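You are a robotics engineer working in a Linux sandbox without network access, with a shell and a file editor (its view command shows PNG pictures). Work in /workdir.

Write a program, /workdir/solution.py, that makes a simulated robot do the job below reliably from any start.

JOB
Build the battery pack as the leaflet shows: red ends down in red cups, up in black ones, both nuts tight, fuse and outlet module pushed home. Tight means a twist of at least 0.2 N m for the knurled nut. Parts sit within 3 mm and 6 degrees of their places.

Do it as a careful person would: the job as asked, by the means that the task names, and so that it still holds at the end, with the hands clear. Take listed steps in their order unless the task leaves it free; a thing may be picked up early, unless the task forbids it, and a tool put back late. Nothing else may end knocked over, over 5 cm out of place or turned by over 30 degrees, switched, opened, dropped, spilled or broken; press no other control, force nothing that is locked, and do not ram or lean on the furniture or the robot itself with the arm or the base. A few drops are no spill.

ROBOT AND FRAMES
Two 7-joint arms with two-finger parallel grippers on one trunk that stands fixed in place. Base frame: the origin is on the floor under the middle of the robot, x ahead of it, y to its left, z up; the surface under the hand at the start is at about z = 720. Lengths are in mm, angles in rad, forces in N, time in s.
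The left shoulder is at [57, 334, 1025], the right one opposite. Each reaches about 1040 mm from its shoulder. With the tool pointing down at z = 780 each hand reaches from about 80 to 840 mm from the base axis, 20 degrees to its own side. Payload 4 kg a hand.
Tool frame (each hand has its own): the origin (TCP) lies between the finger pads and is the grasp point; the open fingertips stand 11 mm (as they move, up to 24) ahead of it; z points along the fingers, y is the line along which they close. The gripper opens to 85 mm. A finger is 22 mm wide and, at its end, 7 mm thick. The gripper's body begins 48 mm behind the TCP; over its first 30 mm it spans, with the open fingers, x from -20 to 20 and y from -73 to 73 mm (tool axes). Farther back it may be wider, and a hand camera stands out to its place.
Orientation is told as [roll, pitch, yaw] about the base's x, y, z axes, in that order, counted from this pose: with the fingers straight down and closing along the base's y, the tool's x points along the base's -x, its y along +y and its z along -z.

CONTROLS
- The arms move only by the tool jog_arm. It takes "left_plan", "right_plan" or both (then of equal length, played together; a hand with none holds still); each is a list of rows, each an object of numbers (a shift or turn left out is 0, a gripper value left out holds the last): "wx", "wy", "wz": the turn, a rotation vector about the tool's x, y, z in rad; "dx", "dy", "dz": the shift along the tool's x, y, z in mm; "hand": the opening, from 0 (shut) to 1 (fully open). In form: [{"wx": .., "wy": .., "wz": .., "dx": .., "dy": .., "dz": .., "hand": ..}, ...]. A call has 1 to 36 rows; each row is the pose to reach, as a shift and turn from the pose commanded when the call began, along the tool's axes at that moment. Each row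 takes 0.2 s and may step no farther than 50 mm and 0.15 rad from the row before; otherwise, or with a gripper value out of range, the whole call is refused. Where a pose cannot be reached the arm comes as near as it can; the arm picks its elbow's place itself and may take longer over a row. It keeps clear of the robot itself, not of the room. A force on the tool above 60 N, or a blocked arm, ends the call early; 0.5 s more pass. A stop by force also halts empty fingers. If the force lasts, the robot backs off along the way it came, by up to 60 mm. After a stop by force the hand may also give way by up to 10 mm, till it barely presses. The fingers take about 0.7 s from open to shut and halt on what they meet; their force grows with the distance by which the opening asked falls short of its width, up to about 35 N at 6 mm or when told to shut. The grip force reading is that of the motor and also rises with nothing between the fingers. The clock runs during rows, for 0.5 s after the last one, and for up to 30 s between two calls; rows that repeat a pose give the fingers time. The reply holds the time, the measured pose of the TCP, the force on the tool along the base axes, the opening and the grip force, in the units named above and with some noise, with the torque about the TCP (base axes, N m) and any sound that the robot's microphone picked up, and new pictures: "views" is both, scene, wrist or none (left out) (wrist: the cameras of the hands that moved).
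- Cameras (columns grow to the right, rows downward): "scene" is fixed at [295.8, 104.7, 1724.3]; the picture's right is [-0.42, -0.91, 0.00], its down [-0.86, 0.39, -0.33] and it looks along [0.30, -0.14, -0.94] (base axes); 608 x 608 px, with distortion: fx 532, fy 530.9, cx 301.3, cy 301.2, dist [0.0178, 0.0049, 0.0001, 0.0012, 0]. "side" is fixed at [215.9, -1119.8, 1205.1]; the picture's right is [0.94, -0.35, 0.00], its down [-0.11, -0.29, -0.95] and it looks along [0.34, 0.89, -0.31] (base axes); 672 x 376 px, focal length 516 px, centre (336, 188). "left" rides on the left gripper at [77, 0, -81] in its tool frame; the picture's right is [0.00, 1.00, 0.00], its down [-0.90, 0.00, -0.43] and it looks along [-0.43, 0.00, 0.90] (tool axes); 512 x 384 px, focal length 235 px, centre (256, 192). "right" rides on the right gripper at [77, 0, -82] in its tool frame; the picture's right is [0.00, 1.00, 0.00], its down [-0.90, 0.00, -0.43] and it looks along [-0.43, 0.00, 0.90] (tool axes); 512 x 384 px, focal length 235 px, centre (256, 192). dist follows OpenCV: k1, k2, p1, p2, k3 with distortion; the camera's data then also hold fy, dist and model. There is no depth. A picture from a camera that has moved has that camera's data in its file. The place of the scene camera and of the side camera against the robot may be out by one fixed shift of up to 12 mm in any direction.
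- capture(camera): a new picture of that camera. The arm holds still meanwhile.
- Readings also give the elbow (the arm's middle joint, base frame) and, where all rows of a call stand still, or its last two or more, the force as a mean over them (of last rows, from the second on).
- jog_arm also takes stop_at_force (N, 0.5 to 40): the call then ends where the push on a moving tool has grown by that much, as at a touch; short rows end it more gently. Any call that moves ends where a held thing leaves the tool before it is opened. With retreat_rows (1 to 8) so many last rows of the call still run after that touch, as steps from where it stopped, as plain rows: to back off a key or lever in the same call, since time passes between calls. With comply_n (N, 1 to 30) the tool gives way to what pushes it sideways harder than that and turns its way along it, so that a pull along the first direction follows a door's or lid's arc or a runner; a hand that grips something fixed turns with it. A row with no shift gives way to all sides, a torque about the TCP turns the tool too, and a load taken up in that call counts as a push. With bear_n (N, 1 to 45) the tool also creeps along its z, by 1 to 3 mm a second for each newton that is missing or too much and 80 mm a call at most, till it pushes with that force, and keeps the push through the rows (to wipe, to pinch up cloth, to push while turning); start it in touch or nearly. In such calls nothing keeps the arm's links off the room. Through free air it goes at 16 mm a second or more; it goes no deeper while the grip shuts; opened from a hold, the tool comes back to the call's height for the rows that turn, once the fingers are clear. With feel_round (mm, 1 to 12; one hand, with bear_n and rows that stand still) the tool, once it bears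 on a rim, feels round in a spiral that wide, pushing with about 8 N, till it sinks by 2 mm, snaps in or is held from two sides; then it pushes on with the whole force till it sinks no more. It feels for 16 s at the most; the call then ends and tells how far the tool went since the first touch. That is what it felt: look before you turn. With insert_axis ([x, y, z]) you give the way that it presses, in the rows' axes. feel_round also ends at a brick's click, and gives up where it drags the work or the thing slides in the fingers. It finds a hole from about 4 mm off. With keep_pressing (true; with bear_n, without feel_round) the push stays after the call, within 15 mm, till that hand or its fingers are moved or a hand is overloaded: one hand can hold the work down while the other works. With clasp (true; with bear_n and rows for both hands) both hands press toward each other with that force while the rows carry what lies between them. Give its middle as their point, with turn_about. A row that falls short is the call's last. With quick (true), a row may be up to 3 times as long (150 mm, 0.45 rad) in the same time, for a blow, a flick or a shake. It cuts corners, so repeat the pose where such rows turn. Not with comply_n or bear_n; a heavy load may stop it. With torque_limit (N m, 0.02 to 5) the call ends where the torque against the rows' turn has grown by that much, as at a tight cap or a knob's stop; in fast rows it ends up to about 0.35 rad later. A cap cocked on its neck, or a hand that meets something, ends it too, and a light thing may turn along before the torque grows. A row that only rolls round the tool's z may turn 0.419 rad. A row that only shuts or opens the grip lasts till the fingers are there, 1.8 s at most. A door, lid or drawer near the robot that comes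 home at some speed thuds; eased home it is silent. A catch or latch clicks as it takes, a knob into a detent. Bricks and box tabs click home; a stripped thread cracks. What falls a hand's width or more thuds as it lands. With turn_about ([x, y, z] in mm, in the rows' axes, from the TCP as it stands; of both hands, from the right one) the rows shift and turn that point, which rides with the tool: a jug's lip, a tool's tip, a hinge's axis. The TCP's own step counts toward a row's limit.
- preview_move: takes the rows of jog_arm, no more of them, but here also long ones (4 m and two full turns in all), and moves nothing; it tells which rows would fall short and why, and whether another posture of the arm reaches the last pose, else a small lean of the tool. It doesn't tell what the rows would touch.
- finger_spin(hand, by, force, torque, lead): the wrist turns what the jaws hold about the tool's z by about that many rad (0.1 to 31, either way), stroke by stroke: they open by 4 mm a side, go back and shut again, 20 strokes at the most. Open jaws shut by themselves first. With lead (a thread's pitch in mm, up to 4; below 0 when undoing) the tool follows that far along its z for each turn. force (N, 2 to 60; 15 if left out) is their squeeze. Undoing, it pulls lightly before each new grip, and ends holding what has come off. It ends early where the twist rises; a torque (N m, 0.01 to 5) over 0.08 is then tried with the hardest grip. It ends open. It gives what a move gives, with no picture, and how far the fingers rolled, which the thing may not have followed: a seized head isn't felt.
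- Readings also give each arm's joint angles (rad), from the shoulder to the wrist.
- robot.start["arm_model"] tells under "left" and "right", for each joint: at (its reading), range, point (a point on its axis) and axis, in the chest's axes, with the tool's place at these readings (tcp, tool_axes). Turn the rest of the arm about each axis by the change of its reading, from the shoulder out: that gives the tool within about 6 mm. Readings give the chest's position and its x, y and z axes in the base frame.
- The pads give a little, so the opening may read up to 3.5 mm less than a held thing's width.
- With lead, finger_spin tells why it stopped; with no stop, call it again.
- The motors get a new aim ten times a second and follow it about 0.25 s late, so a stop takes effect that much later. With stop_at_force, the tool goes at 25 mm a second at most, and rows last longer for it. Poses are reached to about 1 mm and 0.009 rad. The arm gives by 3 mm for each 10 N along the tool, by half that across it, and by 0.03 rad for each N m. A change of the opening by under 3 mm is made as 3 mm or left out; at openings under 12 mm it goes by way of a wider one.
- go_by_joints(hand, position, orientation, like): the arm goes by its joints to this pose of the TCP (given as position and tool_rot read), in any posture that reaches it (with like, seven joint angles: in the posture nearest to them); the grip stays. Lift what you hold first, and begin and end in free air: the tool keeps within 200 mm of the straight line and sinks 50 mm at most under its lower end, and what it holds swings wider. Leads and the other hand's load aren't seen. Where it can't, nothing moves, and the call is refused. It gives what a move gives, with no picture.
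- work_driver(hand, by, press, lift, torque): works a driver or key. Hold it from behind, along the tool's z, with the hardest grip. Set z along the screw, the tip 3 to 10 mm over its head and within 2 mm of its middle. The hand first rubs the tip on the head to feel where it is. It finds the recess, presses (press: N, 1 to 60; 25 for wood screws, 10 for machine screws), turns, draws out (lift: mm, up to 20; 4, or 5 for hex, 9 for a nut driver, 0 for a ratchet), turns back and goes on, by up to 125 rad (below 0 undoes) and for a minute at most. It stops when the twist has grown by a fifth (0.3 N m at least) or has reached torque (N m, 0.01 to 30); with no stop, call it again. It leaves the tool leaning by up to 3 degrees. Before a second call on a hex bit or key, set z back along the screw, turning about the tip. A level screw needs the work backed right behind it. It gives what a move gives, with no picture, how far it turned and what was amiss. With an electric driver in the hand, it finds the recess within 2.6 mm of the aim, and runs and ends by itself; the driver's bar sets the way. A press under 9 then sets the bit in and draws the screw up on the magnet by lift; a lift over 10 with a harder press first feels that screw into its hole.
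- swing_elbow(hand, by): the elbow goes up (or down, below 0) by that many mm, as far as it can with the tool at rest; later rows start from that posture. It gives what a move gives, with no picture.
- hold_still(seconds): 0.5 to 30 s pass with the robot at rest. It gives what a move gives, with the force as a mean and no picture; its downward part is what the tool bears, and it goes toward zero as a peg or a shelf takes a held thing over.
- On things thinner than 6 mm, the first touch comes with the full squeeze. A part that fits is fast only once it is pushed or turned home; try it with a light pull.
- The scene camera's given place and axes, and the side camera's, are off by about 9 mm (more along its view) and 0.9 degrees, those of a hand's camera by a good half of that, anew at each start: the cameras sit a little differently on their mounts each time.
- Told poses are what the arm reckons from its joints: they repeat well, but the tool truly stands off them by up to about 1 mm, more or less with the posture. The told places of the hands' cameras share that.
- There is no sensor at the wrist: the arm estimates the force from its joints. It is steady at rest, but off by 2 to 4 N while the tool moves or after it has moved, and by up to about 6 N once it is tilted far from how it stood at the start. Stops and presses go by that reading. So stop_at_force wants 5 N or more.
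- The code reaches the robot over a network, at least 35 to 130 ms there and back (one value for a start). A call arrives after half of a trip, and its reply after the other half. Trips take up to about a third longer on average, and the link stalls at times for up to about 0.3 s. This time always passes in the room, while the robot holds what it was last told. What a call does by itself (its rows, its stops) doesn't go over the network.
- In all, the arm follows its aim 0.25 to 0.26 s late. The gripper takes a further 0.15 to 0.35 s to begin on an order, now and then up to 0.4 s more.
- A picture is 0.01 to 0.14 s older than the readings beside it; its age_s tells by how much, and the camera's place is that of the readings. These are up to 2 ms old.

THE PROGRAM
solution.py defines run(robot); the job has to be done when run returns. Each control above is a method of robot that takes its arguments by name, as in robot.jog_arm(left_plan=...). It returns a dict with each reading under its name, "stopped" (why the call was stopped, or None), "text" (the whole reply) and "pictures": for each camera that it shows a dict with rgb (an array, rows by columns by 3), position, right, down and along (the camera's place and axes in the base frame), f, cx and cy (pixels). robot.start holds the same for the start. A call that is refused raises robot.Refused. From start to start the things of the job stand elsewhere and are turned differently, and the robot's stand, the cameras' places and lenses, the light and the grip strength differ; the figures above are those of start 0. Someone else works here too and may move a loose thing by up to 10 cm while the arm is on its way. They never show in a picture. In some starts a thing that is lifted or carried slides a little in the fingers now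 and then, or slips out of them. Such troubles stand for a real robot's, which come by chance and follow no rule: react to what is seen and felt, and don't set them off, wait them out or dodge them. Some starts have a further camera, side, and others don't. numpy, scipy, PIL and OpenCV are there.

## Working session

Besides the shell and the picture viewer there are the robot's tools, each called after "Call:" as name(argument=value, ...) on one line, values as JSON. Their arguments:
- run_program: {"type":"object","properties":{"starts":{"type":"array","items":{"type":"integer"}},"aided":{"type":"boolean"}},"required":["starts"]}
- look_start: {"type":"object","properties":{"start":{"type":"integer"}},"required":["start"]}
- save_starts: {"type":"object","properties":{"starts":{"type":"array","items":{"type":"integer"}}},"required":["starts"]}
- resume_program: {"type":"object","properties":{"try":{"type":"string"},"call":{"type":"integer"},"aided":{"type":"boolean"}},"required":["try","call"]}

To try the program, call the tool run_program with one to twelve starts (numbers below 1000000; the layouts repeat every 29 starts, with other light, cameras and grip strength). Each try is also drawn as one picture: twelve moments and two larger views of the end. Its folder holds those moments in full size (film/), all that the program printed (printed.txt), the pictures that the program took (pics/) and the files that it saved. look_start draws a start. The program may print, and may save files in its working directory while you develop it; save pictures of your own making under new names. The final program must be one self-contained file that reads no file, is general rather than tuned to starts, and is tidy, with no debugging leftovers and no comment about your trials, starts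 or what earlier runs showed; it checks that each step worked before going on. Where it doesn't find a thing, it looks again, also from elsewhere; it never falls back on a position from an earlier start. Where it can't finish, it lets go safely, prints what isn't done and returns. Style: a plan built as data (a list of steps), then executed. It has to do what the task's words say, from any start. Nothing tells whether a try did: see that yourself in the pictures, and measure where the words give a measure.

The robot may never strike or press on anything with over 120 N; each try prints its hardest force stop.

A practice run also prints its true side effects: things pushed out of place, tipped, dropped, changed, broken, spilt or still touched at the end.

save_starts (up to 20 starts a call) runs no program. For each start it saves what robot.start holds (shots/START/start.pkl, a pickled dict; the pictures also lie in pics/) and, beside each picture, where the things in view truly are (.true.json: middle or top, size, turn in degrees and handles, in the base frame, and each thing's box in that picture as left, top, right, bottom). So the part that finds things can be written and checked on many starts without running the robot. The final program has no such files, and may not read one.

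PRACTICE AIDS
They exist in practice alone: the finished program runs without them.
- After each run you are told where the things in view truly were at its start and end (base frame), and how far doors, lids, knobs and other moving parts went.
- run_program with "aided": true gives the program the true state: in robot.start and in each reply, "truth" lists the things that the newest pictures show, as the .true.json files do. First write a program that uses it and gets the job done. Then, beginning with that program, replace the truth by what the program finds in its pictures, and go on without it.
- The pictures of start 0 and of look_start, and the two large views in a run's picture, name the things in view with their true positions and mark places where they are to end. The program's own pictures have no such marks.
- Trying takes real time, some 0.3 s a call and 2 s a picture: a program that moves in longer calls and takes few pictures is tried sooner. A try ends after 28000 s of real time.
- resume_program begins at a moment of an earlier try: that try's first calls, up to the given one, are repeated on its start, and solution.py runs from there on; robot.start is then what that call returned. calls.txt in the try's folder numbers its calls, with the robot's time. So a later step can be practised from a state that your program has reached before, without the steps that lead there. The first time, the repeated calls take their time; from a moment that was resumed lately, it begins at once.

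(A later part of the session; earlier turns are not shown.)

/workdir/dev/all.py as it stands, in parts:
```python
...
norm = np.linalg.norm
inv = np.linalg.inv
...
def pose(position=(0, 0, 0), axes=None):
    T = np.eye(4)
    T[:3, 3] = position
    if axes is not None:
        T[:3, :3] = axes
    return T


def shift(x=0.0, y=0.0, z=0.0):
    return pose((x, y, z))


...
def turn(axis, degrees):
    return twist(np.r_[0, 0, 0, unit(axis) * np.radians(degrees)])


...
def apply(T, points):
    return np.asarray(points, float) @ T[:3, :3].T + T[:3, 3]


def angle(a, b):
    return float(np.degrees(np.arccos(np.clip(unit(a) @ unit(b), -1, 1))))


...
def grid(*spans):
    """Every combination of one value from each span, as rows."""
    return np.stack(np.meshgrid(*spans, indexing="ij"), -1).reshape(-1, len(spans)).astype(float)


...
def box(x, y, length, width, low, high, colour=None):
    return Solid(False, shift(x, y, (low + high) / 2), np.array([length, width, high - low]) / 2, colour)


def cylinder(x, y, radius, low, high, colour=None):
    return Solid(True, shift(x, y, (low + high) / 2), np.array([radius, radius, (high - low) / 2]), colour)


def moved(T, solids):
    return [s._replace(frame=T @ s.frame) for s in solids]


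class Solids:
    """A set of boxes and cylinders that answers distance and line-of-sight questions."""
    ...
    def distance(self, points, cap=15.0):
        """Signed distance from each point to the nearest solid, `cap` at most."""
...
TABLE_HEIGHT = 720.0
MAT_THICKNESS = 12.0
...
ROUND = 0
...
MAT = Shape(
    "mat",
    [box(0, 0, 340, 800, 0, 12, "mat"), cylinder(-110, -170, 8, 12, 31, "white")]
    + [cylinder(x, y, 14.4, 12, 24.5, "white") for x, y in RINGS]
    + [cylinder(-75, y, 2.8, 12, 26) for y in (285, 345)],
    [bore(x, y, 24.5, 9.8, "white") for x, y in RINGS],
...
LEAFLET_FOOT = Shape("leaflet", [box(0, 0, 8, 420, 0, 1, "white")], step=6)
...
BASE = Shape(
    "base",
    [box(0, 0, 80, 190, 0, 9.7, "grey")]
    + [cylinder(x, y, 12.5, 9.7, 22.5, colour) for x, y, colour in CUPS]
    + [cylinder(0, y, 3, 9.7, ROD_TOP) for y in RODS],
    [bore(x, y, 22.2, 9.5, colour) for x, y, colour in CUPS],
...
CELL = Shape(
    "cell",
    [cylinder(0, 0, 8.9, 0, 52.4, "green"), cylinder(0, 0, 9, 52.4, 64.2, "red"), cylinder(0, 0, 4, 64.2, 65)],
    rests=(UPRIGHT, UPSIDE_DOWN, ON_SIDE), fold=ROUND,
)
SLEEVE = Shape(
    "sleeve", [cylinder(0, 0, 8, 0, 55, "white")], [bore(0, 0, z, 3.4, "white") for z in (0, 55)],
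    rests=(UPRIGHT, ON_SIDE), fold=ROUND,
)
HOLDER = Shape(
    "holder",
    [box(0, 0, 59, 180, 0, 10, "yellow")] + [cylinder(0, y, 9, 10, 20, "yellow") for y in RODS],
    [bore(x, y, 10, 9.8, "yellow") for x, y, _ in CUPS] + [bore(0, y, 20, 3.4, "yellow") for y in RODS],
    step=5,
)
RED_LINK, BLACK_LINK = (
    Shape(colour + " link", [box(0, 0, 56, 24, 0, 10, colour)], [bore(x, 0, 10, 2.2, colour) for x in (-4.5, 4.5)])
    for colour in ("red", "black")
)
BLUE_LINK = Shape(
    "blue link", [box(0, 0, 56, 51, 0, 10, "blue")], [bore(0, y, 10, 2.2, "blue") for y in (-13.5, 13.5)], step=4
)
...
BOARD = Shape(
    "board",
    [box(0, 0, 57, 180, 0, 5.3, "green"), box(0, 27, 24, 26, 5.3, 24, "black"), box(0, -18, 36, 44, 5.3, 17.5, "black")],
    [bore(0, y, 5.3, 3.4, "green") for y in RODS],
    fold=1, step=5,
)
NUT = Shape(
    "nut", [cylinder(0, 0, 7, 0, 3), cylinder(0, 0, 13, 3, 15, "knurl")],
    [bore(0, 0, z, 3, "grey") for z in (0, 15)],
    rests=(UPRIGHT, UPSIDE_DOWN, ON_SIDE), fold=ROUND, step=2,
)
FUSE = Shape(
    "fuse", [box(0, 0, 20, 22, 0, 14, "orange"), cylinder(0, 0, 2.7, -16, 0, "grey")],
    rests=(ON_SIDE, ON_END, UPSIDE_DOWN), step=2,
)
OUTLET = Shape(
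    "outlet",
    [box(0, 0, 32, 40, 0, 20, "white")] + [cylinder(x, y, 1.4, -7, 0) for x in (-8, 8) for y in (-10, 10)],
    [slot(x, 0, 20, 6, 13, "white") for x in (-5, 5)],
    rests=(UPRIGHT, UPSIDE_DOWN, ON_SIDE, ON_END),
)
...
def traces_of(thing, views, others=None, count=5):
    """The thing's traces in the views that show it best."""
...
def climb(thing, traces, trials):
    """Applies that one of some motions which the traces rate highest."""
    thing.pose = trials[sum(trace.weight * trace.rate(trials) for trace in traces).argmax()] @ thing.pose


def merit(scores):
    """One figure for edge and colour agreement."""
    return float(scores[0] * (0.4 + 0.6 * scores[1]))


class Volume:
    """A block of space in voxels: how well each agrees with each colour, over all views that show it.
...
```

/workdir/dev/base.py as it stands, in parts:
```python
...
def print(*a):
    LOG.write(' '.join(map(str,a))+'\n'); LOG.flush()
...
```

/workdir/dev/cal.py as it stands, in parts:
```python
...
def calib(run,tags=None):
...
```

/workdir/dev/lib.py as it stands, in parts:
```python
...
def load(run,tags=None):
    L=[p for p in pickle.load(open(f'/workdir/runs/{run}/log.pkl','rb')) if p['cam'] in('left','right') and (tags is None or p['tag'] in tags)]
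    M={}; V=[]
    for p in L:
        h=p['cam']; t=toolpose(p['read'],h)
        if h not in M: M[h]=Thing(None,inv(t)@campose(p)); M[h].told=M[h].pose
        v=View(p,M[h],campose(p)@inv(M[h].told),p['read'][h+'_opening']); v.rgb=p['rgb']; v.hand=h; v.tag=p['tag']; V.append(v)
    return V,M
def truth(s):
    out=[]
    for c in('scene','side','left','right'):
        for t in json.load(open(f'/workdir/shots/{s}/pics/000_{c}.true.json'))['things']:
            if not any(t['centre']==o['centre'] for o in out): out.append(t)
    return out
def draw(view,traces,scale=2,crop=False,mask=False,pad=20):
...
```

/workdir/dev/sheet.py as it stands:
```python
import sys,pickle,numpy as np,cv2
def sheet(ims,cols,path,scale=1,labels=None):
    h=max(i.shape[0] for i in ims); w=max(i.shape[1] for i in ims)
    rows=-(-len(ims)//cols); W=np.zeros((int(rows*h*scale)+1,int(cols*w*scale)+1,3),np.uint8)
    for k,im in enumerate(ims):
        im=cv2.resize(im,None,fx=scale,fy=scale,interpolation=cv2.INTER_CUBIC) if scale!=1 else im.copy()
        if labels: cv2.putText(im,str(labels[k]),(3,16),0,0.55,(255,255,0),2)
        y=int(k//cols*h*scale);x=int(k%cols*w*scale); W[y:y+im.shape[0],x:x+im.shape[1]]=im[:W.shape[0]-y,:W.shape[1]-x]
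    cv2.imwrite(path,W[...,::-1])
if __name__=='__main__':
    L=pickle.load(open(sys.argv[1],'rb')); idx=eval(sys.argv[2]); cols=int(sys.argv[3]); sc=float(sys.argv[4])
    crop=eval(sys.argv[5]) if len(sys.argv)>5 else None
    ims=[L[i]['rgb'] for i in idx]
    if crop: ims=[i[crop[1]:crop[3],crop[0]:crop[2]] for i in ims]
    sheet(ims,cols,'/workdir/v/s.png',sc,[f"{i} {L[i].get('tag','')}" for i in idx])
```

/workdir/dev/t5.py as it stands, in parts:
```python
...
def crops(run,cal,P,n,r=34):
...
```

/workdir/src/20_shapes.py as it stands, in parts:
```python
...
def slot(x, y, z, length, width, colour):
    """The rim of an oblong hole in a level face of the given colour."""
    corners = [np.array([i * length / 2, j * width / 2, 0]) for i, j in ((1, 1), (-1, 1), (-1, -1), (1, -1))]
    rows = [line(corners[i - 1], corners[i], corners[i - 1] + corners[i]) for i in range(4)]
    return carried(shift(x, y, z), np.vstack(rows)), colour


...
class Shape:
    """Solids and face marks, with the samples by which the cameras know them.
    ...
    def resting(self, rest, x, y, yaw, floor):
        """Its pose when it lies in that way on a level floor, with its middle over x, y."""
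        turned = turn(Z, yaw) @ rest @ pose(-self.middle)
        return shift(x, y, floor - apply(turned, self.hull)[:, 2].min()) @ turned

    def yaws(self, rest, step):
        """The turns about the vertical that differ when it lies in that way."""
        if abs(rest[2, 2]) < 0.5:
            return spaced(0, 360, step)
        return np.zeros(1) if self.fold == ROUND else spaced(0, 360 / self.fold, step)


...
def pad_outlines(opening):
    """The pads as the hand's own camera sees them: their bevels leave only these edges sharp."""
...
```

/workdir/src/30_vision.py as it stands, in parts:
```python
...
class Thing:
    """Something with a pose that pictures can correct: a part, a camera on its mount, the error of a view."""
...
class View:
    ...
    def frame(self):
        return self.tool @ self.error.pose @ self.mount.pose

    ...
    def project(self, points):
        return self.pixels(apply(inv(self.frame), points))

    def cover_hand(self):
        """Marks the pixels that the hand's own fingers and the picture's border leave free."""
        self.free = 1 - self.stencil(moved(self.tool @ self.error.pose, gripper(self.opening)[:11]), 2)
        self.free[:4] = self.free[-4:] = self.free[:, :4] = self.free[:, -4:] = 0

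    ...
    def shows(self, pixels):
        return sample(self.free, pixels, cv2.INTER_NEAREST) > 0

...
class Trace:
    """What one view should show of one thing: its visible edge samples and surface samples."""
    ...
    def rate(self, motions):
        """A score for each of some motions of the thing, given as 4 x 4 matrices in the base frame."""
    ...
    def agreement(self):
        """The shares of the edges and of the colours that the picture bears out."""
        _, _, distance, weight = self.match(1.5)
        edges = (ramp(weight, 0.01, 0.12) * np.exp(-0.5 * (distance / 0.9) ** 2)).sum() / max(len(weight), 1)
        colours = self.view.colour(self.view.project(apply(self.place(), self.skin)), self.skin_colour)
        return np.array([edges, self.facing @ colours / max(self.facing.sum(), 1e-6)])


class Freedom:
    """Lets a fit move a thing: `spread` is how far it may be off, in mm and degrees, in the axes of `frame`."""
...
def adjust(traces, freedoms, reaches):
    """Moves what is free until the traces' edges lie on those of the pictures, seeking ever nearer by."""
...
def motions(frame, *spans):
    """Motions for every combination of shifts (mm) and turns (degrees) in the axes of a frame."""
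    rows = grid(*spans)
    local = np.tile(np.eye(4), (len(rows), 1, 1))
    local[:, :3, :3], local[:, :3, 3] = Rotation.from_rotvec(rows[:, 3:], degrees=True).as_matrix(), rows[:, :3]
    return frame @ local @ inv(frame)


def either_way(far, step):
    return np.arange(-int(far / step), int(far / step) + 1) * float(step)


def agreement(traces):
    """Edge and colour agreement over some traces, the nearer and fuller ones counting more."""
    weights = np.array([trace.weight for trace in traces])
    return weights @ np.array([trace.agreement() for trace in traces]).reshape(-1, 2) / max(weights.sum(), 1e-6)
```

View /workdir/start0/pics/000_scene.png

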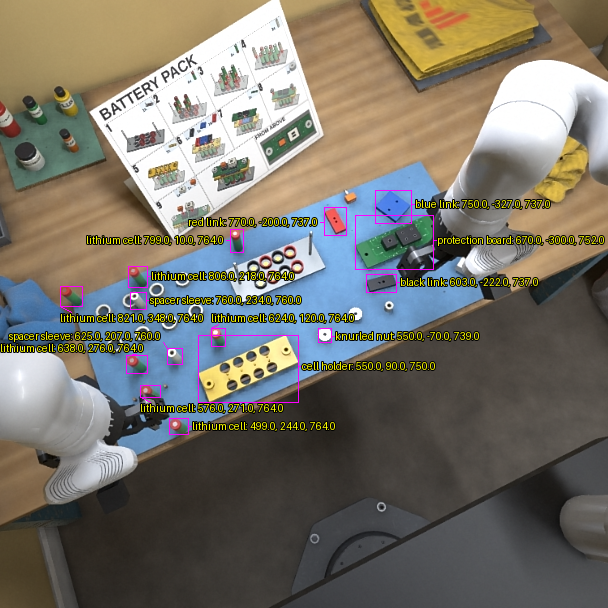

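```bash
cd /workdir; cat > src/40_scene.py <<'EOF'


# ---------------------------------------------------------------------------
# The scene: where everything is, as far as the pictures have shown it.
# ---------------------------------------------------------------------------

LEAFLET = Shape("leaflet", [box(1, 0, 2, 420, 0, 297, "white")], step=20)
LARGE_PARTS = (BASE, HOLDER, BOARD)
SMALL_PARTS = (CELL,) * 8 + (SLEEVE, SLEEVE, RED_LINK, BLUE_LINK, BLACK_LINK, NUT, NUT, FUSE, OUTLET)
CREDIBLE = 0.4
VIEW_ERROR = [0.7, 0.7, 0.5, 0.04, 0.04, 0.04]


def sight_fingers(mount, views):
    """Shifts a camera on its mount until the hand's pads lie where its pictures show them."""
    traces = [Trace(view, Thing(pad_outlines(view.opening)), carried_along=True) for view in views]
    for spans in ((either_way(12, 1.5), either_way(12, 1), either_way(24, 1.5)), (either_way(2, 0.5),) * 3):
        trials = motions(np.eye(4), *spans, [0], [0], [0])
        scores = sum(trace.rate(trace.view.tool @ trials @ inv(trace.view.tool)) for trace in traces[:2])
        mount.pose = inv(trials[scores.argmax()]) @ mount.pose
    adjust(traces, [Freedom(mount, mount.pose, [5, 5, 5, 0.05, 0.05, 0.05])], [2, 1.5])
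    for view in views:
        view.cover_hand()
    return traces


def fit(thing, views, others, flat):
    """Fits a guess to the views, `flat` on its floor or in any attitude. Returns its merit."""
    shape = thing.shape
    traces = traces_of(thing, views, others, 4)
    if not traces:
        return 0.0
    near, swing = either_way(4, 2), np.degrees(2 / shape.radius) * np.arange(-2, 3)
    upright = shape.fold == ROUND and abs(thing.pose[2, 2]) > 0.95
    climb(thing, traces, motions(pose(thing.middle), near, near, [0] if flat else near, [0], [0], [0] if upright else swing))
    if not flat:
        climb(thing, traces, motions(pose(thing.middle), [0], [0], near, 1.5 * swing, 1.5 * swing, [0]))
    freedom = Freedom(thing, pose(thing.middle), [4, 4, 0, 0, 0, 10] if flat else [4, 4, 4, 6, 6, 10])
    adjust(traces, [freedom], [3, 2, 2])
    traces = traces_of(thing, views, others, 4)
    adjust(traces, [freedom], [1.5])
    return merit(agreement(traces))


class Scene:
    """The mat, the leaflet and the parts whose places are known."""

    def __init__(self):
        self.mat, self.fixtures, self.things = None, [], []

    def solids(self, *but):
        return self.fixtures + [solid for thing in self.things if thing not in but for solid in thing.solids]

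    def one(self, shape):
        return next((thing for thing in self.things if thing.shape is shape), None)

    def floor(self, points):
        """The height of the mat or the table under some points."""
        on_mat = (np.abs(apply(inv(self.mat.pose), points)[..., :2]) < MAT.high[:2]).all(-1)
        return TABLE_HEIGHT + MAT_THICKNESS * on_mat

    def find_mat(self, views):
        found = []
        for group in Volume(views, (400, -700, 732), (950, 700, 732), 6).guesses(MAT, 1):
            for guess in group[:2]:
                mat = Thing(MAT, shift(z=TABLE_HEIGHT - guess[2, 3]) @ guess)
                traces, near = traces_of(mat, views, None, 6), either_way(12, 3)
                climb(mat, traces, motions(pose(mat.middle), near, near, [0], [0], [0], either_way(1.5, 0.5)))
                adjust(traces, [Freedom(mat, pose(mat.middle), [5, 5, 0, 0, 0, 1])], [5, 4])
                found.append((merit(agreement(traces)), mat))
        return max(found, key=lambda entry: entry[0], default=(0, None))[1]

    def find_leaflet(self, views):
        """The solids of the leaflet, which leans back from its foot behind the mat."""
        edge, middle = self.mat.middle[0] + MAT.high[0], self.mat.middle[1]
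        volume = Volume(views, (edge + 10, middle - 550, 720.5), (edge + 320, middle + 550, 720.5), 2.5)
        for foot, *_ in volume.guesses(LEAFLET_FOOT, 1):
            foot = foot @ turn(Z, 0 if foot[0, 0] > 0 else 180) @ shift(-4)
            leaflet = Thing(LEAFLET, foot @ turn(Y, 22))
            traces = traces_of(leaflet, views, None, 10)
            climb(leaflet, traces, motions(
                foot, either_way(4, 1), either_way(12, 3), [0], [0], either_way(9, 1.5), either_way(1, 0.5)))
            adjust(traces, [Freedom(leaflet, foot, [3, 10, 0, 0, 5, 1])], [5, 4, 3, 2])
            return moved(leaflet.pose, [box(20, 0, 40, 424, 0, 300)])
        return []

    def calibrate(self, views, pad_traces, reaches):
        """Fits the cameras' mounts, the errors of the views and the large things to one another."""
        things = [self.mat] + self.things
        freedoms = [Freedom(mount, mount.pose, [3, 3, 3, 0.6, 0.6, 0.6]) for mount in {view.mount for view in views}]
        freedoms += [Freedom(view.error, np.eye(4), VIEW_ERROR) for view in views]
        freedoms += [Freedom(thing, pose(thing.middle), [5, 5, 0, 0, 0, 1]) for thing in things]
        traces = [trace for thing in things
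                  for trace in traces_of(thing, views, Solids([s for t in self.things if t is not thing for s in t.solids]), 99)]
        adjust(traces + pad_traces, freedoms, reaches)

    def missing(self, shapes):
        left = list(shapes)
        for thing in self.things:
            if thing.shape in left:
                left.remove(thing.shape)
        return left

    def detect(self, views, shapes, low, high, anywhere=False):
        """Adds those of the shapes that the views show in a block of space: on the floor, or `anywhere` in it."""
        volume = Volume(views, low, high, 3.5, self.solids()[1:])
        others, found = Solids(self.solids()), []
        for shape in dict.fromkeys(shapes):
            floor = None if anywhere else self.floor
            for group in volume.guesses(shape, shapes.count(shape) + 3, floor):
                guesses = [Thing(shape, guess) for guess in group]
                scores = [fit(guess, views, others, not anywhere) for guess in guesses]
                found.append((max(scores), guesses[int(np.argmax(scores))]))
        wanted = list(shapes)
        for score, thing in sorted(found, key=lambda entry: -entry[0]):
            if thing.shape not in wanted or score < CREDIBLE / 2:
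                continue
            others = Solids(self.solids())
            loose = Thing(thing.shape, thing.pose)
            thing.score = score
            thing.loose = fit(loose, views, others, False)
            if thing.loose > score + 0.1:
                score, thing.pose = thing.loose, loose.pose
            if score > CREDIBLE and others.distance(apply(thing.pose, thing.shape.hull)).min() > -3.5:
                wanted.remove(thing.shape)
                self.things.append(thing)
            else: print('   reject',thing.shape.name,thing.middle.round(),round(score,2))
        self.found = found

    def take_in(self, views):
        """Builds the scene from views of the whole mat."""
        pad_traces = [trace for mount in {view.mount for view in views}
                      for trace in sight_fingers(mount, [view for view in views if view.mount is mount])]
        self.mat = self.find_mat(views)
        self.calibrate(views, pad_traces, [5, 4, 3, 2])
        self.fixtures = self.mat.solids + self.find_leaflet(views)
        x, y, _ = self.mat.middle
        self.detect(views, LARGE_PARTS, (x - 190, y - 420, 737), (x + 190, y + 420, 762), anywhere=True)
        self.calibrate(views, pad_traces, [2, 1.5])
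        self.detect(views, SMALL_PARTS, (x - 200, y - 470, 723), (x + 270, y + 480, 779))
EOF
cat > dev/t8.py <<'EOF'
from lib import *
ims=[]
for s in eval(sys.argv[1]):
    run='006_start%d'%s; V,M=load(run); t0=time.time(); S=Scene(); S.take_in(V); T=truth(s)
    print(s,'t %.1f'%(time.time()-t0),'missing',[x.name for x in S.missing(LARGE_PARTS+SMALL_PARTS)])
    out=[]
    for t in S.things:
        d=min(T,key=lambda o:norm(np.array(o['centre'])-t.middle)); e=norm(np.array(d['centre'])-t.middle)
        tilt=angle(t.pose[:3,2],Z)
        out.append('%s %.2f/%.2f%s%s'%(t.shape.name[:5],t.score,t.loose,(' e%.0f'%e if e>1.8 else '') if e<15 else ' @%s'%t.middle.round().astype(int),' tilt%.0f(%s)'%(tilt,d['tilt'] if e<15 else '') if tilt>1 or (e<15 and d['tilt']) else ''))
    print('   ',' | '.join(out))
    print('    next:',[(t.shape.name,round(sc,2)) for sc,t in sorted(S.found,key=lambda o:-o[0]) if t not in S.things][:4])
    pickle.dump([(t.shape.name,t.pose) for t in S.things],open('scene%d.pkl'%s,'wb'))
EOF
cd dev; (python t8.py "(0,1,2,3,4,8)" > o1.txt 2>&1 &  python t8.py "(9,13,14,16,17,21)" > o2.txt 2>&1; wait); cat o1.txt o2.txt
```

```text
   reject outlet [ 556. -393.  746.] 0.42
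   reject black link [ 467. -325.  725.] 0.32
   reject black link [ 467. -351.  725.] 0.32
   reject black link [ 467. -374.  725.] 0.32
   reject fuse [ 813. -251.  739.] 0.45
   reject outlet [771. 244. 748.] 0.25
   reject fuse [ 813. -252.  739.] 0.46
0 t 19.0 missing ['black link', 'fuse', 'outlet']
    holde 0.72/0.72 | board 0.68/0.68 | base 0.65/0.65 @[719 -39 788] | red l 0.84/0.89 | nut 0.78/0.78 @[ 562 -143  740] | cell 0.72/0.70 | sleev 0.71/0.75 | cell 0.71/0.71 | sleev 0.69/0.72 | cell 0.69/0.69 | cell 0.68/0.68 | cell 0.66/0.66 | cell 0.64/0.61 tilt90(90) | cell 0.61/0.63 | cell 0.59/0.60 | nut 0.57/0.59 @[700 144 740] tilt180() | blue  0.48/0.52
    next: [('nut', 0.56), ('nut', 0.53), ('nut', 0.47), ('cell', 0.44)]
   reject outlet [ 894. -311.  734.] 0.37
   reject outlet [678. 150. 752.] 0.21
1 t 19.4 missing ['outlet']
    holde 0.82/0.82 | board 0.64/0.64 | base 0.64/0.64 @[721 -90 788] | red l 0.89/0.93 | nut 0.84/0.86 @[ 551 -180  740] | black 0.79/0.82 | blue  0.78/0.84 | nut 0.76/0.77 | cell 0.75/0.75 | sleev 0.71/0.76 | sleev 0.68/0.74 | cell 0.67/0.68 | cell 0.67/0.67 | cell 0.65/0.65 | cell 0.63/0.64 | cell 0.63/0.64 | cell 0.58/0.62 | cell 0.56/0.62 | fuse 0.48/0.62 @[ 857 -377  726] tilt98()
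    next: [('nut', 0.57), ('red link', 0.38), ('outlet', 0.37), ('red link', 0.35)]
   reject fuse [ 549. -236.  738.] 0.64
   reject outlet [ 892. -234.  740.] 0.34
   reject fuse [ 547. -216.  747.] 0.27
   reject fuse [ 549. -236.  739.] 0.56
2 t 18.0 missing ['fuse', 'outlet']
    holde 0.79/0.79 | board 0.74/0.74 | base 0.65/0.65 @[720 -40 788] | red l 0.87/0.89 | black 0.84/0.84 | blue  0.77/0.82 | sleev 0.73/0.75 | nut 0.69/0.72 @[ 790 -132  740] | cell 0.69/0.68 | cell 0.67/0.68 | sleev 0.67/0.70 | cell 0.66/0.67 | cell 0.66/0.66 | cell 0.64/0.64 | nut 0.64/0.65 | cell 0.61/0.64 | cell 0.60/0.60 | cell 0.60/0.61
    next: [('fuse', 0.49), ('red link', 0.49), ('nut', 0.4), ('nut', 0.38)]
   reject black link [ 770. -442.  734.] 0.67
   reject nut [743.  63. 745.] 0.47
   reject outlet [ 540. -278.  746.] 0.39
   reject fuse [ 523. -484.  730.] 0.68
   reject nut [ 525. -480.  745.] 0.34
   reject nut [ 752. -440.  740.] 0.33
   reject nut [ 782. -435.  745.] 0.31
   reject black link [ 467. -380.  725.] 0.26
   reject black link [ 467. -355.  725.] 0.25
   reject black link [ 467. -339.  725.] 0.23
   reject outlet [753.  55. 752.] 0.23
3 t 17.5 missing ['black link', 'nut', 'fuse', 'outlet']
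    holde 0.77/0.77 e2 | base 0.58/0.59 @[ 719 -140  788] | board 0.50/0.50 e5 tilt2(0) | cell 0.72/0.75 | cell 0.72/0.72 | cell 0.70/0.70 | sleev 0.69/0.75 | cell 0.66/0.67 | cell 0.63/0.64 | cell 0.61/0.59 tilt90(90) | cell 0.59/0.64 | sleev 0.58/0.69 e2 tilt1(0) | red l 0.55/0.72 e2 tilt2(0) | nut 0.47/0.60 e2 tilt1(0) | blue  0.46/0.56 e2 | cell 0.45/0.50
    next: [('black link', 0.53), ('nut', 0.47), ('sleeve', 0.46), ('cell', 0.42)]
   reject fuse [ 514. -174.  739.] 0.58
   reject outlet [ 524. -322.  746.] 0.38
   reject sleeve [ 522. -310.  760.] 0.25
   reject sleeve [ 515. -327.  760.] 0.23
4 t 15.5 missing ['sleeve', 'fuse', 'outlet']
    holde 0.79/0.79 | board 0.70/0.70 | base 0.70/0.70 @[719 -90 788] | red l 0.89/0.92 | black 0.85/0.86 | nut 0.79/0.81 | nut 0.78/0.78 @[ 562 -402  740] | cell 0.76/0.75 | sleev 0.75/0.78 | cell 0.71/0.71 | cell 0.70/0.70 | cell 0.69/0.70 | cell 0.68/0.68 | cell 0.68/0.69 | cell 0.66/0.65 | cell 0.56/0.54 tilt90(90) | blue  0.40/0.44
    next: [('fuse', 0.42), ('cell', 0.41), ('nut', 0.41), ('red link', 0.39)]
   reject holder [550.  39. 748.] 0.37
   reject fuse [ 526. -424.  738.] 0.58
   reject sleeve [ 514. -302.  760.] 0.24
   reject sleeve [ 574. -433.  740.] 0.24
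   reject sleeve [ 589. -429.  760.] 0.21
8 t 18.7 missing ['holder', 'cell', 'sleeve', 'fuse']
    base 0.65/0.65 @[720 -91 789] | board 0.65/0.65 | black 0.85/0.85 | nut 0.81/0.82 @[ 515 -227  740] | red l 0.80/0.90 | nut 0.77/0.77 | cell 0.75/0.74 | blue  0.54/0.61 | sleev 0.46/0.63 | outle 0.45/0.52 @[ 582 -427  746] | cell 0.41/0.40 | cell 0.38/0.57 | cell 0.29/0.48 | cell 0.29/0.52 | cell 0.29/0.48 | cell 0.28/0.53
    next: [('nut', 0.53), ('nut', 0.52), ('red link', 0.42), ('fuse', 0.39)]
   reject fuse [ 541. -273.  739.] 0.54
9 t 18.7 missing ['fuse']
    holde 0.78/0.78 | board 0.66/0.66 | base 0.65/0.65 @[ 720 -141  788] | red l 0.88/0.93 | black 0.83/0.87 | nut 0.82/0.83 @[ 511 -231  740] | nut 0.81/0.82 | cell 0.71/0.71 | cell 0.71/0.69 | blue  0.71/0.79 | cell 0.68/0.68 | cell 0.67/0.65 | cell 0.67/0.66 | sleev 0.67/0.70 | cell 0.66/0.70 | cell 0.62/0.64 | sleev 0.51/0.53 | cell 0.50/0.52 | outle 0.42/0.48 @[ 557 -374  746]
    next: [('red link', 0.5), ('fuse', 0.41), ('nut', 0.38), ('red link', 0.34)]
   reject cell [853. 312. 729.] 0.42
   reject fuse [ 736. -331.  740.] 0.58
   reject fuse [ 722. -341.  738.] 0.34
13 t 18.5 missing ['fuse']
    holde 0.77/0.77 | board 0.73/0.73 | base 0.68/0.68 @[720  10 788] | black 0.87/0.87 | red l 0.85/0.89 | blue  0.81/0.84 | sleev 0.74/0.80 | sleev 0.68/0.72 | cell 0.66/0.67 | cell 0.65/0.67 | nut 0.63/0.68 @[550 -80 740] | cell 0.63/0.67 | nut 0.60/0.66 | cell 0.57/0.56 tilt90(90) | cell 0.56/0.57 | cell 0.46/0.70 | outle 0.45/0.46 @[ 531 -321  746] | cell 0.37/0.70 | cell 0.34/0.70
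    next: [('red link', 0.51), ('cell', 0.42), ('nut', 0.41), ('fuse', 0.39)]
   reject fuse [ 520. -228.  743.] 0.33
   reject sleeve [ 514. -330.  760.] 0.31
   reject sleeve [ 511. -306.  740.] 0.28
   reject sleeve [599. 364. 728.] 0.26
   reject sleeve [599. 351. 726.] 0.84
14 t 17.5 missing ['sleeve', 'fuse']
    board 0.73/0.73 | base 0.69/0.69 @[720 -91 788] | holde 0.51/0.51 | nut 0.88/0.89 @[ 564 -193  740] | red l 0.86/0.90 | black 0.86/0.88 | nut 0.72/0.74 | cell 0.65/0.65 | cell 0.63/0.61 | cell 0.63/0.64 | blue  0.62/0.67 | cell 0.62/0.62 | cell 0.61/0.62 | cell 0.59/0.60 | cell 0.58/0.59 | cell 0.58/0.58 | sleev 0.56/0.62 | outle 0.48/0.53 @[ 511 -321  746]
    next: [('nut', 0.56), ('nut', 0.56), ('red link', 0.48), ('nut', 0.4)]
   reject fuse [ 565. -456.  738.] 0.6
   reject sleeve [ 548. -529.  728.] 0.42
   reject sleeve [ 556. -528.  740.] 0.29
   reject sleeve [ 541. -335.  760.] 0.24
   reject fuse [ 566. -457.  740.] 0.42
   reject sleeve [ 546. -399.  760.] 0.23
16 t 15.6 missing ['sleeve', 'fuse']
    holde 0.71/0.71 | base 0.63/0.63 @[ 721 -190  788] | board 0.62/0.61 e2 tilt1(0) | black 0.84/0.85 | nut 0.77/0.82 @[ 549 -404  740] | nut 0.77/0.80 | red l 0.72/0.81 | blue  0.69/0.76 | cell 0.69/0.68 | cell 0.66/0.65 | cell 0.65/0.66 | cell 0.64/0.65 | cell 0.62/0.63 | cell 0.60/0.61 | sleev 0.60/0.64 | cell 0.58/0.57 | cell 0.58/0.49 | outle 0.51/0.53 @[ 552 -521  746]
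    next: [('cell', 0.57), ('nut', 0.55), ('nut', 0.55), ('fuse', 0.48)]
   reject cell [737. 343. 734.] 0.79
   reject sleeve [589. 354. 727.] 0.77
   reject sleeve [588. 353. 726.] 0.72
   reject cell [737. 331. 741.] 0.3
   reject cell [737. 343. 734.] 0.78
   reject sleeve [ 528. -272.  740.] 0.22
   reject sleeve [ 524. -416.  740.] 0.22
17 t 17.1 missing ['cell', 'sleeve']
    holde 0.80/0.80 | board 0.64/0.64 | base 0.62/0.62 @[720 -90 789] | red l 0.82/0.85 | black 0.81/0.85 | blue  0.81/0.84 | nut 0.75/0.75 @[ 631 -164  740] | cell 0.73/0.72 | nut 0.72/0.72 | cell 0.72/0.71 | cell 0.69/0.69 | cell 0.68/0.66 | cell 0.67/0.67 | cell 0.66/0.67 | sleev 0.66/0.73 | cell 0.65/0.66 | fuse 0.51/0.66 @[ 853 -422  725] tilt89() | outle 0.44/0.51 @[ 527 -424  746]
    next: [('nut', 0.61), ('red link', 0.46), ('cell', 0.44), ('sleeve', 0.36)]
   reject fuse [ 567. -289.  737.] 0.62
   reject outlet [ 594. -411.  746.] 0.38
   reject cell [850. -90. 729.] 0.37
   reject fuse [ 559. -272.  742.] 0.24
   reject fuse [ 567. -290.  738.] 0.59
   reject fuse [ 567. -289.  738.] 0.56
   reject outlet [750. 142. 752.] 0.2
21 t 18.7 missing ['fuse', 'outlet']
    holde 0.82/0.82 e2 | base 0.72/0.72 @[720 -91 789] | board 0.68/0.68 e2 | red l 0.91/0.93 | black 0.89/0.89 | blue  0.85/0.89 | cell 0.80/0.79 | nut 0.78/0.78 e2 | cell 0.73/0.72 e2 | cell 0.72/0.72 | cell 0.70/0.70 | cell 0.68/0.68 | sleev 0.66/0.71 | cell 0.66/0.69 | sleev 0.62/0.74 e2 | nut 0.59/0.58 @[699  91 740] tilt180() | cell 0.50/0.72 tilt85(85) | cell 0.33/0.65 tilt85(85)
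    next: [('red link', 0.54), ('nut', 0.53), ('fuse', 0.45), ('nut', 0.43)]
```

```bash
cd /workdir/dev; cat > t9.py <<'EOF'
from t5 import *
ims=[]
for s,P in((0,(813,-251,739)),(4,(514,-174,739)),(9,(541,-273,739)),(13,(736,-331,740))):
    ims+=crops('006_start%d'%s,'006_start%d'%s,np.array(P,float),3,26)
ims+=crops('005_start1','006_start1',np.array([857,-377,726.]),3,26)+crops('003_start0','006_start0',np.array([813,-251,739.]),3,26)
for s,P in((0,(556,-393,746)),(9,(557,-374,746))):
    ims+=crops('006_start%d'%s,'006_start%d'%s,np.array(P,float),3,34)
sheet(ims,6,'/workdir/v/s.png',0.9)
EOF
python t9.py
```

```text
(no output)
```

View /workdir/v/s.png

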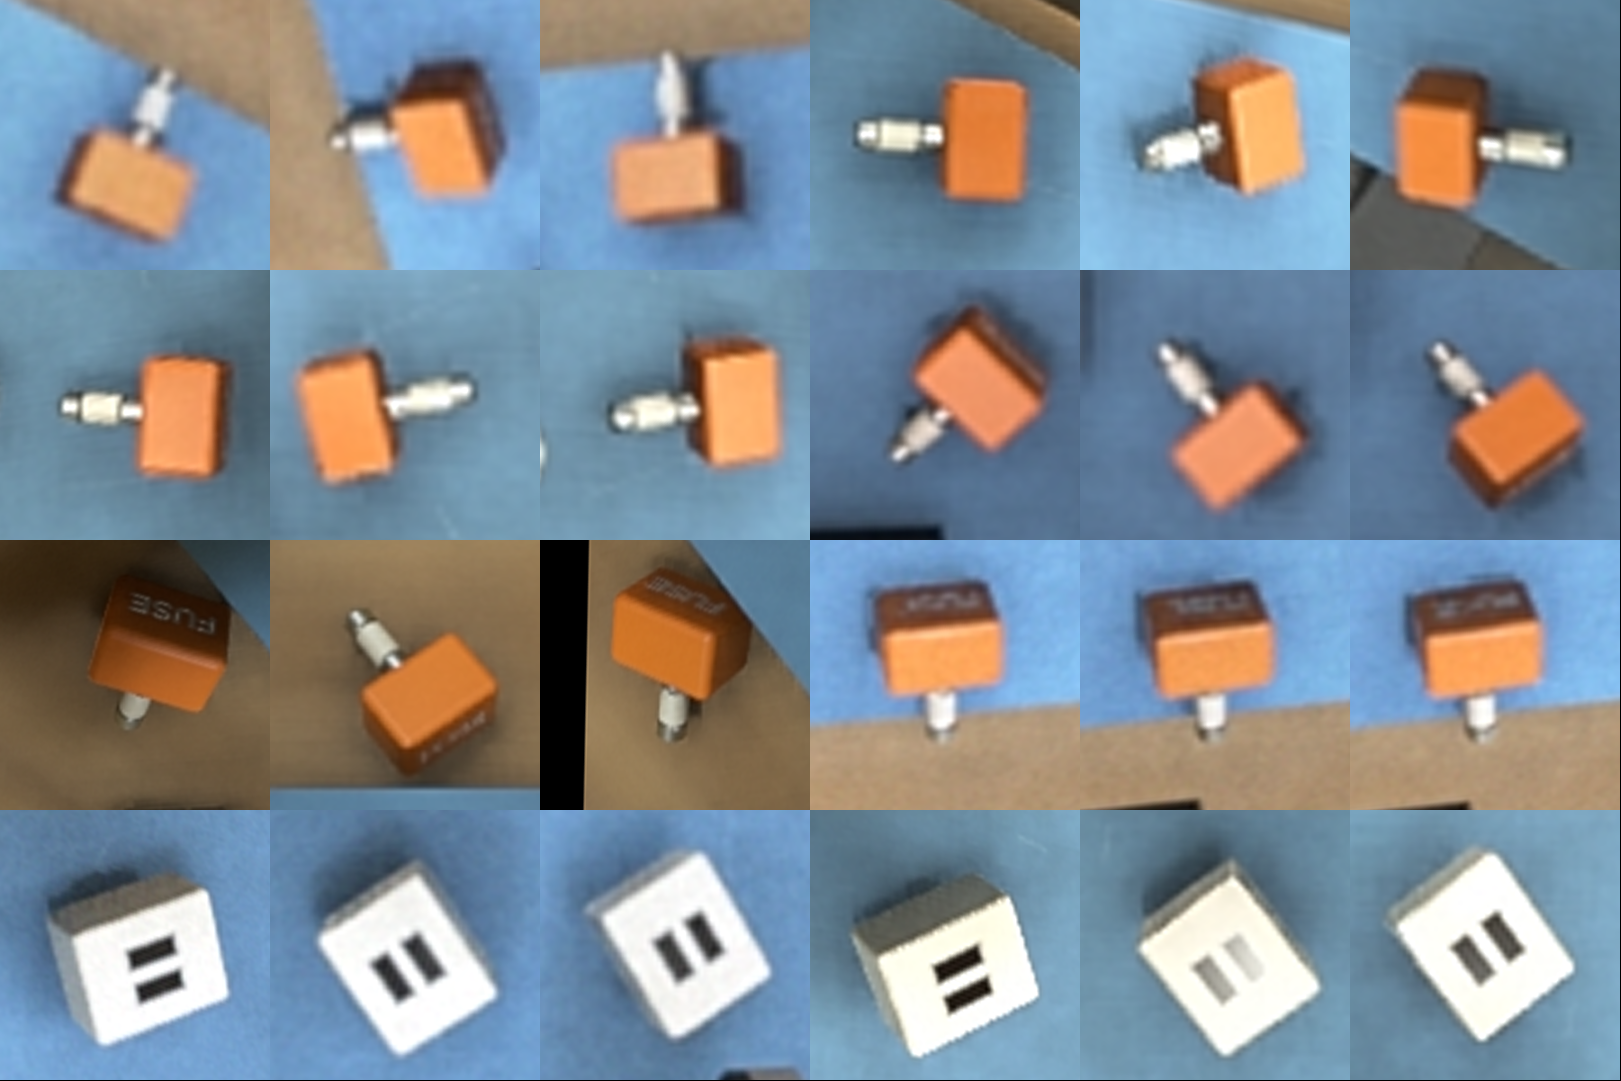

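```bash
cd /workdir/dev; cat > t10.py <<'EOF'
from cal import *
def fuse(a,b,h,L): return Shape("fuse", [box(0, 0, a, b, 0, h, "orange"), cylinder(0, 0, 2.6, -L, 0, "grey")],rests=(ON_SIDE, ON_END, UPSIDE_DOWN), step=2)
def outlet(a,b,h,p,sx,sw,sl): return Shape("outlet",[box(0, 0, a, b, 0, h, "white")] + [cylinder(x, y, 1.4, -p, 0) for x in (-8, 8) for y in (-10, 10)],[slot(x, 0, h, sw, sl, "white") for x in (-sx, sx)],rests=(UPRIGHT, UPSIDE_DOWN, ON_SIDE, ON_END))
FU={0:(813,-251,739),4:(514,-174,739),9:(541,-273,739),13:(736,-331,740),8:(526,-424,738),16:(565,-456,738),1:(857,-377,726)}
OU={0:(556,-393,746),9:(557,-374,746),4:(524,-322,746),13:(531,-321,746),8:(582,-427,746),16:(552,-521,746),1:(894,-311,734)}
D={}
for s in FU:
    V,M,W,P,T=calib('006_start%d'%s); D[s]=[]
    for Pt in(FU[s],OU[s]):
        vs=sorted([v for v in V if v.shows(v.project(np.array([Pt],float)))[0]],key=lambda v:norm(v.frame[:3,3]-Pt))[:5]; D[s].append(vs)
    for v in V: del v.rgb
def best(sh,vs,P,rests):
    c=[]
    for r in rests:
        for yaw in sh.yaws(r,15):
            t=Thing(sh,sh.resting(r,P[0],P[1],yaw,732 if P[2]>735 else 720)); T=traces_of(t,vs,None,3)
            mo=motions(pose(t.middle),either_way(6,2),either_way(6,2),[-2,0,2],[0],[0],[-5,0,5]); sc=sum(x.rate(mo) for x in T); t.pose=mo[sc.argmax()]@t.pose; c.append((sc.max(),t))
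    t=max(c,key=lambda c:c[0])[1]; fit(t,vs,None,False); return t
from scipy.optimize import minimize
for k,(mk,p0,PP) in enumerate(((fuse,[16,22,14,16],FU),(outlet,[32,40,20,7,5,6,13],OU))):
    TH={s:best(mk(*p0),D[s][k],PP[s],[ON_SIDE] if k==0 else [UPRIGHT if s!=1 else UPSIDE_DOWN]) for s in PP}
    def cost(p,show=False):
        sh=mk(*p); tot=0
        for s,t in TH.items():
            u=Thing(sh,t.pose); T=traces_of(u,D[s][k],None,5); adjust(T,[Freedom(u,pose(u.middle),[4,4,4,3,3,10])],[2,1.5]); a=agreement(T); tot+=a[0]
            if show: print(s,a,u.middle,'lowest %.1f'%apply(u.pose,sh.solids[0].frame[:3,3]+sh.solids[0].half*grid([-1,1],[-1,1],[-1,1]))[:,2].min(),'tilt %.1f'%angle(u.pose[:3,2],Z)); t.pose=u.pose
        return -tot/len(TH)
    p=np.array(p0,float)
    for st in(1.5,1,.5):
        for i in range(len(p)):
            if k==1 and i==3: continue
            c=[cost(p+d*st*np.eye(len(p))[i]) for d in(-1,0,1)]; p[i]+=st*(np.argmin(c)-1)
        print(p,cost(p,st==.5))
EOF
time python t10.py
```

```text
[14.5 20.5 14.  16. ] -0.7117691284274423
[14.5 20.5 14.  16. ] -0.7117691284274423
0 [0.65 0.57] [ 812.12 -252.34  740.49] lowest 731.7 tilt 95.1
4 [0.71 0.78] [ 514.36 -173.67  740.37] lowest 732.1 tilt 92.8
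9 [0.75 0.79] [ 540.95 -271.76  740.84] lowest 733.0 tilt 92.3
13 [0.61 0.75] [ 735.81 -330.26  741.77] lowest 730.5 tilt 103.6
8 [0.73 0.87] [ 527.38 -422.69  741.28] lowest 731.8 tilt 98.1
16 [0.83 0.84] [ 564.34 -455.91  740.48] lowest 732.7 tilt 90.3
1 [0.7  0.85] [ 854.81 -377.53  729.04] lowest 720.2 tilt 94.3
[14.5 20.5 14.  16. ] -0.7117691284274423
[30.5 38.5 18.5  7.   5.   4.5 13. ] -0.6731844013321322
[29.5 37.5 18.5  7.   5.   5.5 13. ] -0.7284852913094523
0 [0.79 0.89] [ 557.65 -391.89  748.76] lowest 742.2 tilt 1.9
9 [0.81 0.89] [ 558.37 -371.92  749.03] lowest 742.9 tilt 0.3
4 [0.74 0.94] [ 525.49 -321.17  748.84] lowest 742.2 tilt 2.0
13 [0.78 0.92] [ 532.14 -321.85  749.01] lowest 741.8 tilt 3.6
8 [0.79 0.9 ] [ 582.94 -423.69  748.92] lowest 742.1 tilt 2.1
16 [0.87 0.91] [ 551.67 -517.43  748.04] lowest 741.0 tilt 2.9
1 [0.62 0.64] [ 890.65 -311.04  735.99] lowest 720.7 tilt 174.1
[29.5 37.  19.   7.   4.5  5.  12.5] -0.7706323419525836
real	0m19.840s
user	0m19.638s
sys	0m0.528s
```

```bash
cd /workdir/dev; python - <<'EOF'
import re
s=open('t10.py').read()
s=s.replace("(fuse,[16,22,14,16],FU),(outlet,[32,40,20,7,5,6,13],OU)","(fuse,[15,21,14,16],FU),(outlet,[29.5,37.5,19,10,4.5,5,12.5],OU)").replace("for st in(1.5,1,.5):","for st in(.7,.51,.5):")
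s+='''
    V,M=load('005_start1'); R=pickle.load(open('mounts.pkl','rb'))
    for h,m in M.items(): m.pose=R['006_start1'][h]
    for v in V: v.cover_hand()
    t=Thing(mk(*p),TH[1].pose); vs=sorted([v for v in V if v.shows(v.project(t.middle[None]))[0]],key=lambda v:norm(v.frame[:3,3]-t.middle))[:4]
    T=traces_of(t,vs,None,4); adjust(T,[Freedom(t,pose(t.middle),[4,4,4,3,3,10])]+[Freedom(v.error,np.eye(4),VIEW_ERROR) for v in vs],[4,3,2,2]); print(agreement(T),t.middle,angle(t.pose[:3,2],Z))
    ims=(ims if k else [])+[draw(v,T,5,True,pad=30) for v in vs]
sheet(ims,4,'/workdir/v/s.png')
'''
open('t10.py','w').write(s)
EOF
python t10.py
```

```text
[14.3 21.  14.  16.7] -0.735031086614217
[14.3 21.  14.  16.7] -0.735031086614217
0 [0.64 0.55] [ 812.18 -252.52  740.69] lowest 732.4 tilt 93.7
4 [0.74 0.77] [ 514.44 -173.75  740.39] lowest 732.6 tilt 91.4
9 [0.76 0.77] [ 541.03 -271.89  740.83] lowest 733.4 tilt 90.8
13 [0.7  0.77] [ 735.5  -331.42  741.25] lowest 732.6 tilt 94.5
8 [0.76 0.87] [ 527.1  -422.91  741.06] lowest 732.6 tilt 94.9
16 [0.83 0.83] [ 564.46 -455.68  740.47] lowest 732.9 tilt 90.2
1 [0.72 0.86] [ 854.73 -377.69  728.71] lowest 721.0 tilt 90.9
[14.3 21.  14.  16.7] -0.735031086614217
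[0.68 0.83] [ 854.41 -376.64  727.85] 90.98432753530601
[29.5 36.8 19.  10.   4.5  5.  12.5] -0.7891536483951592
[29.5  36.29 19.   10.    4.5   5.   11.99] -0.8145062260307123
0 [0.84 0.9 ] [ 557.97 -391.66  747.02] lowest 741.9 tilt 1.4
9 [0.86 0.89] [ 558.7  -371.82  747.31] lowest 742.4 tilt 0.6
4 [0.8  0.95] [ 525.73 -320.89  747.08] lowest 741.9 tilt 1.4
13 [0.88 0.93] [ 532.32 -322.51  747.02] lowest 742.0 tilt 0.7
8 [0.89 0.9 ] [ 583.3  -422.87  746.95] lowest 741.8 tilt 0.9
16 [0.88 0.92] [ 551.64 -517.51  746.65] lowest 741.7 tilt 0.6
1 [0.65 0.7 ] [ 891.37 -310.92  736.67] lowest 721.4 tilt 178.8
[29.5  35.79 19.5  10.    4.5   5.   11.99] -0.8274314501355214
[0.58 0.53] [ 892.68 -309.55  735.16] 179.0148598434272
```

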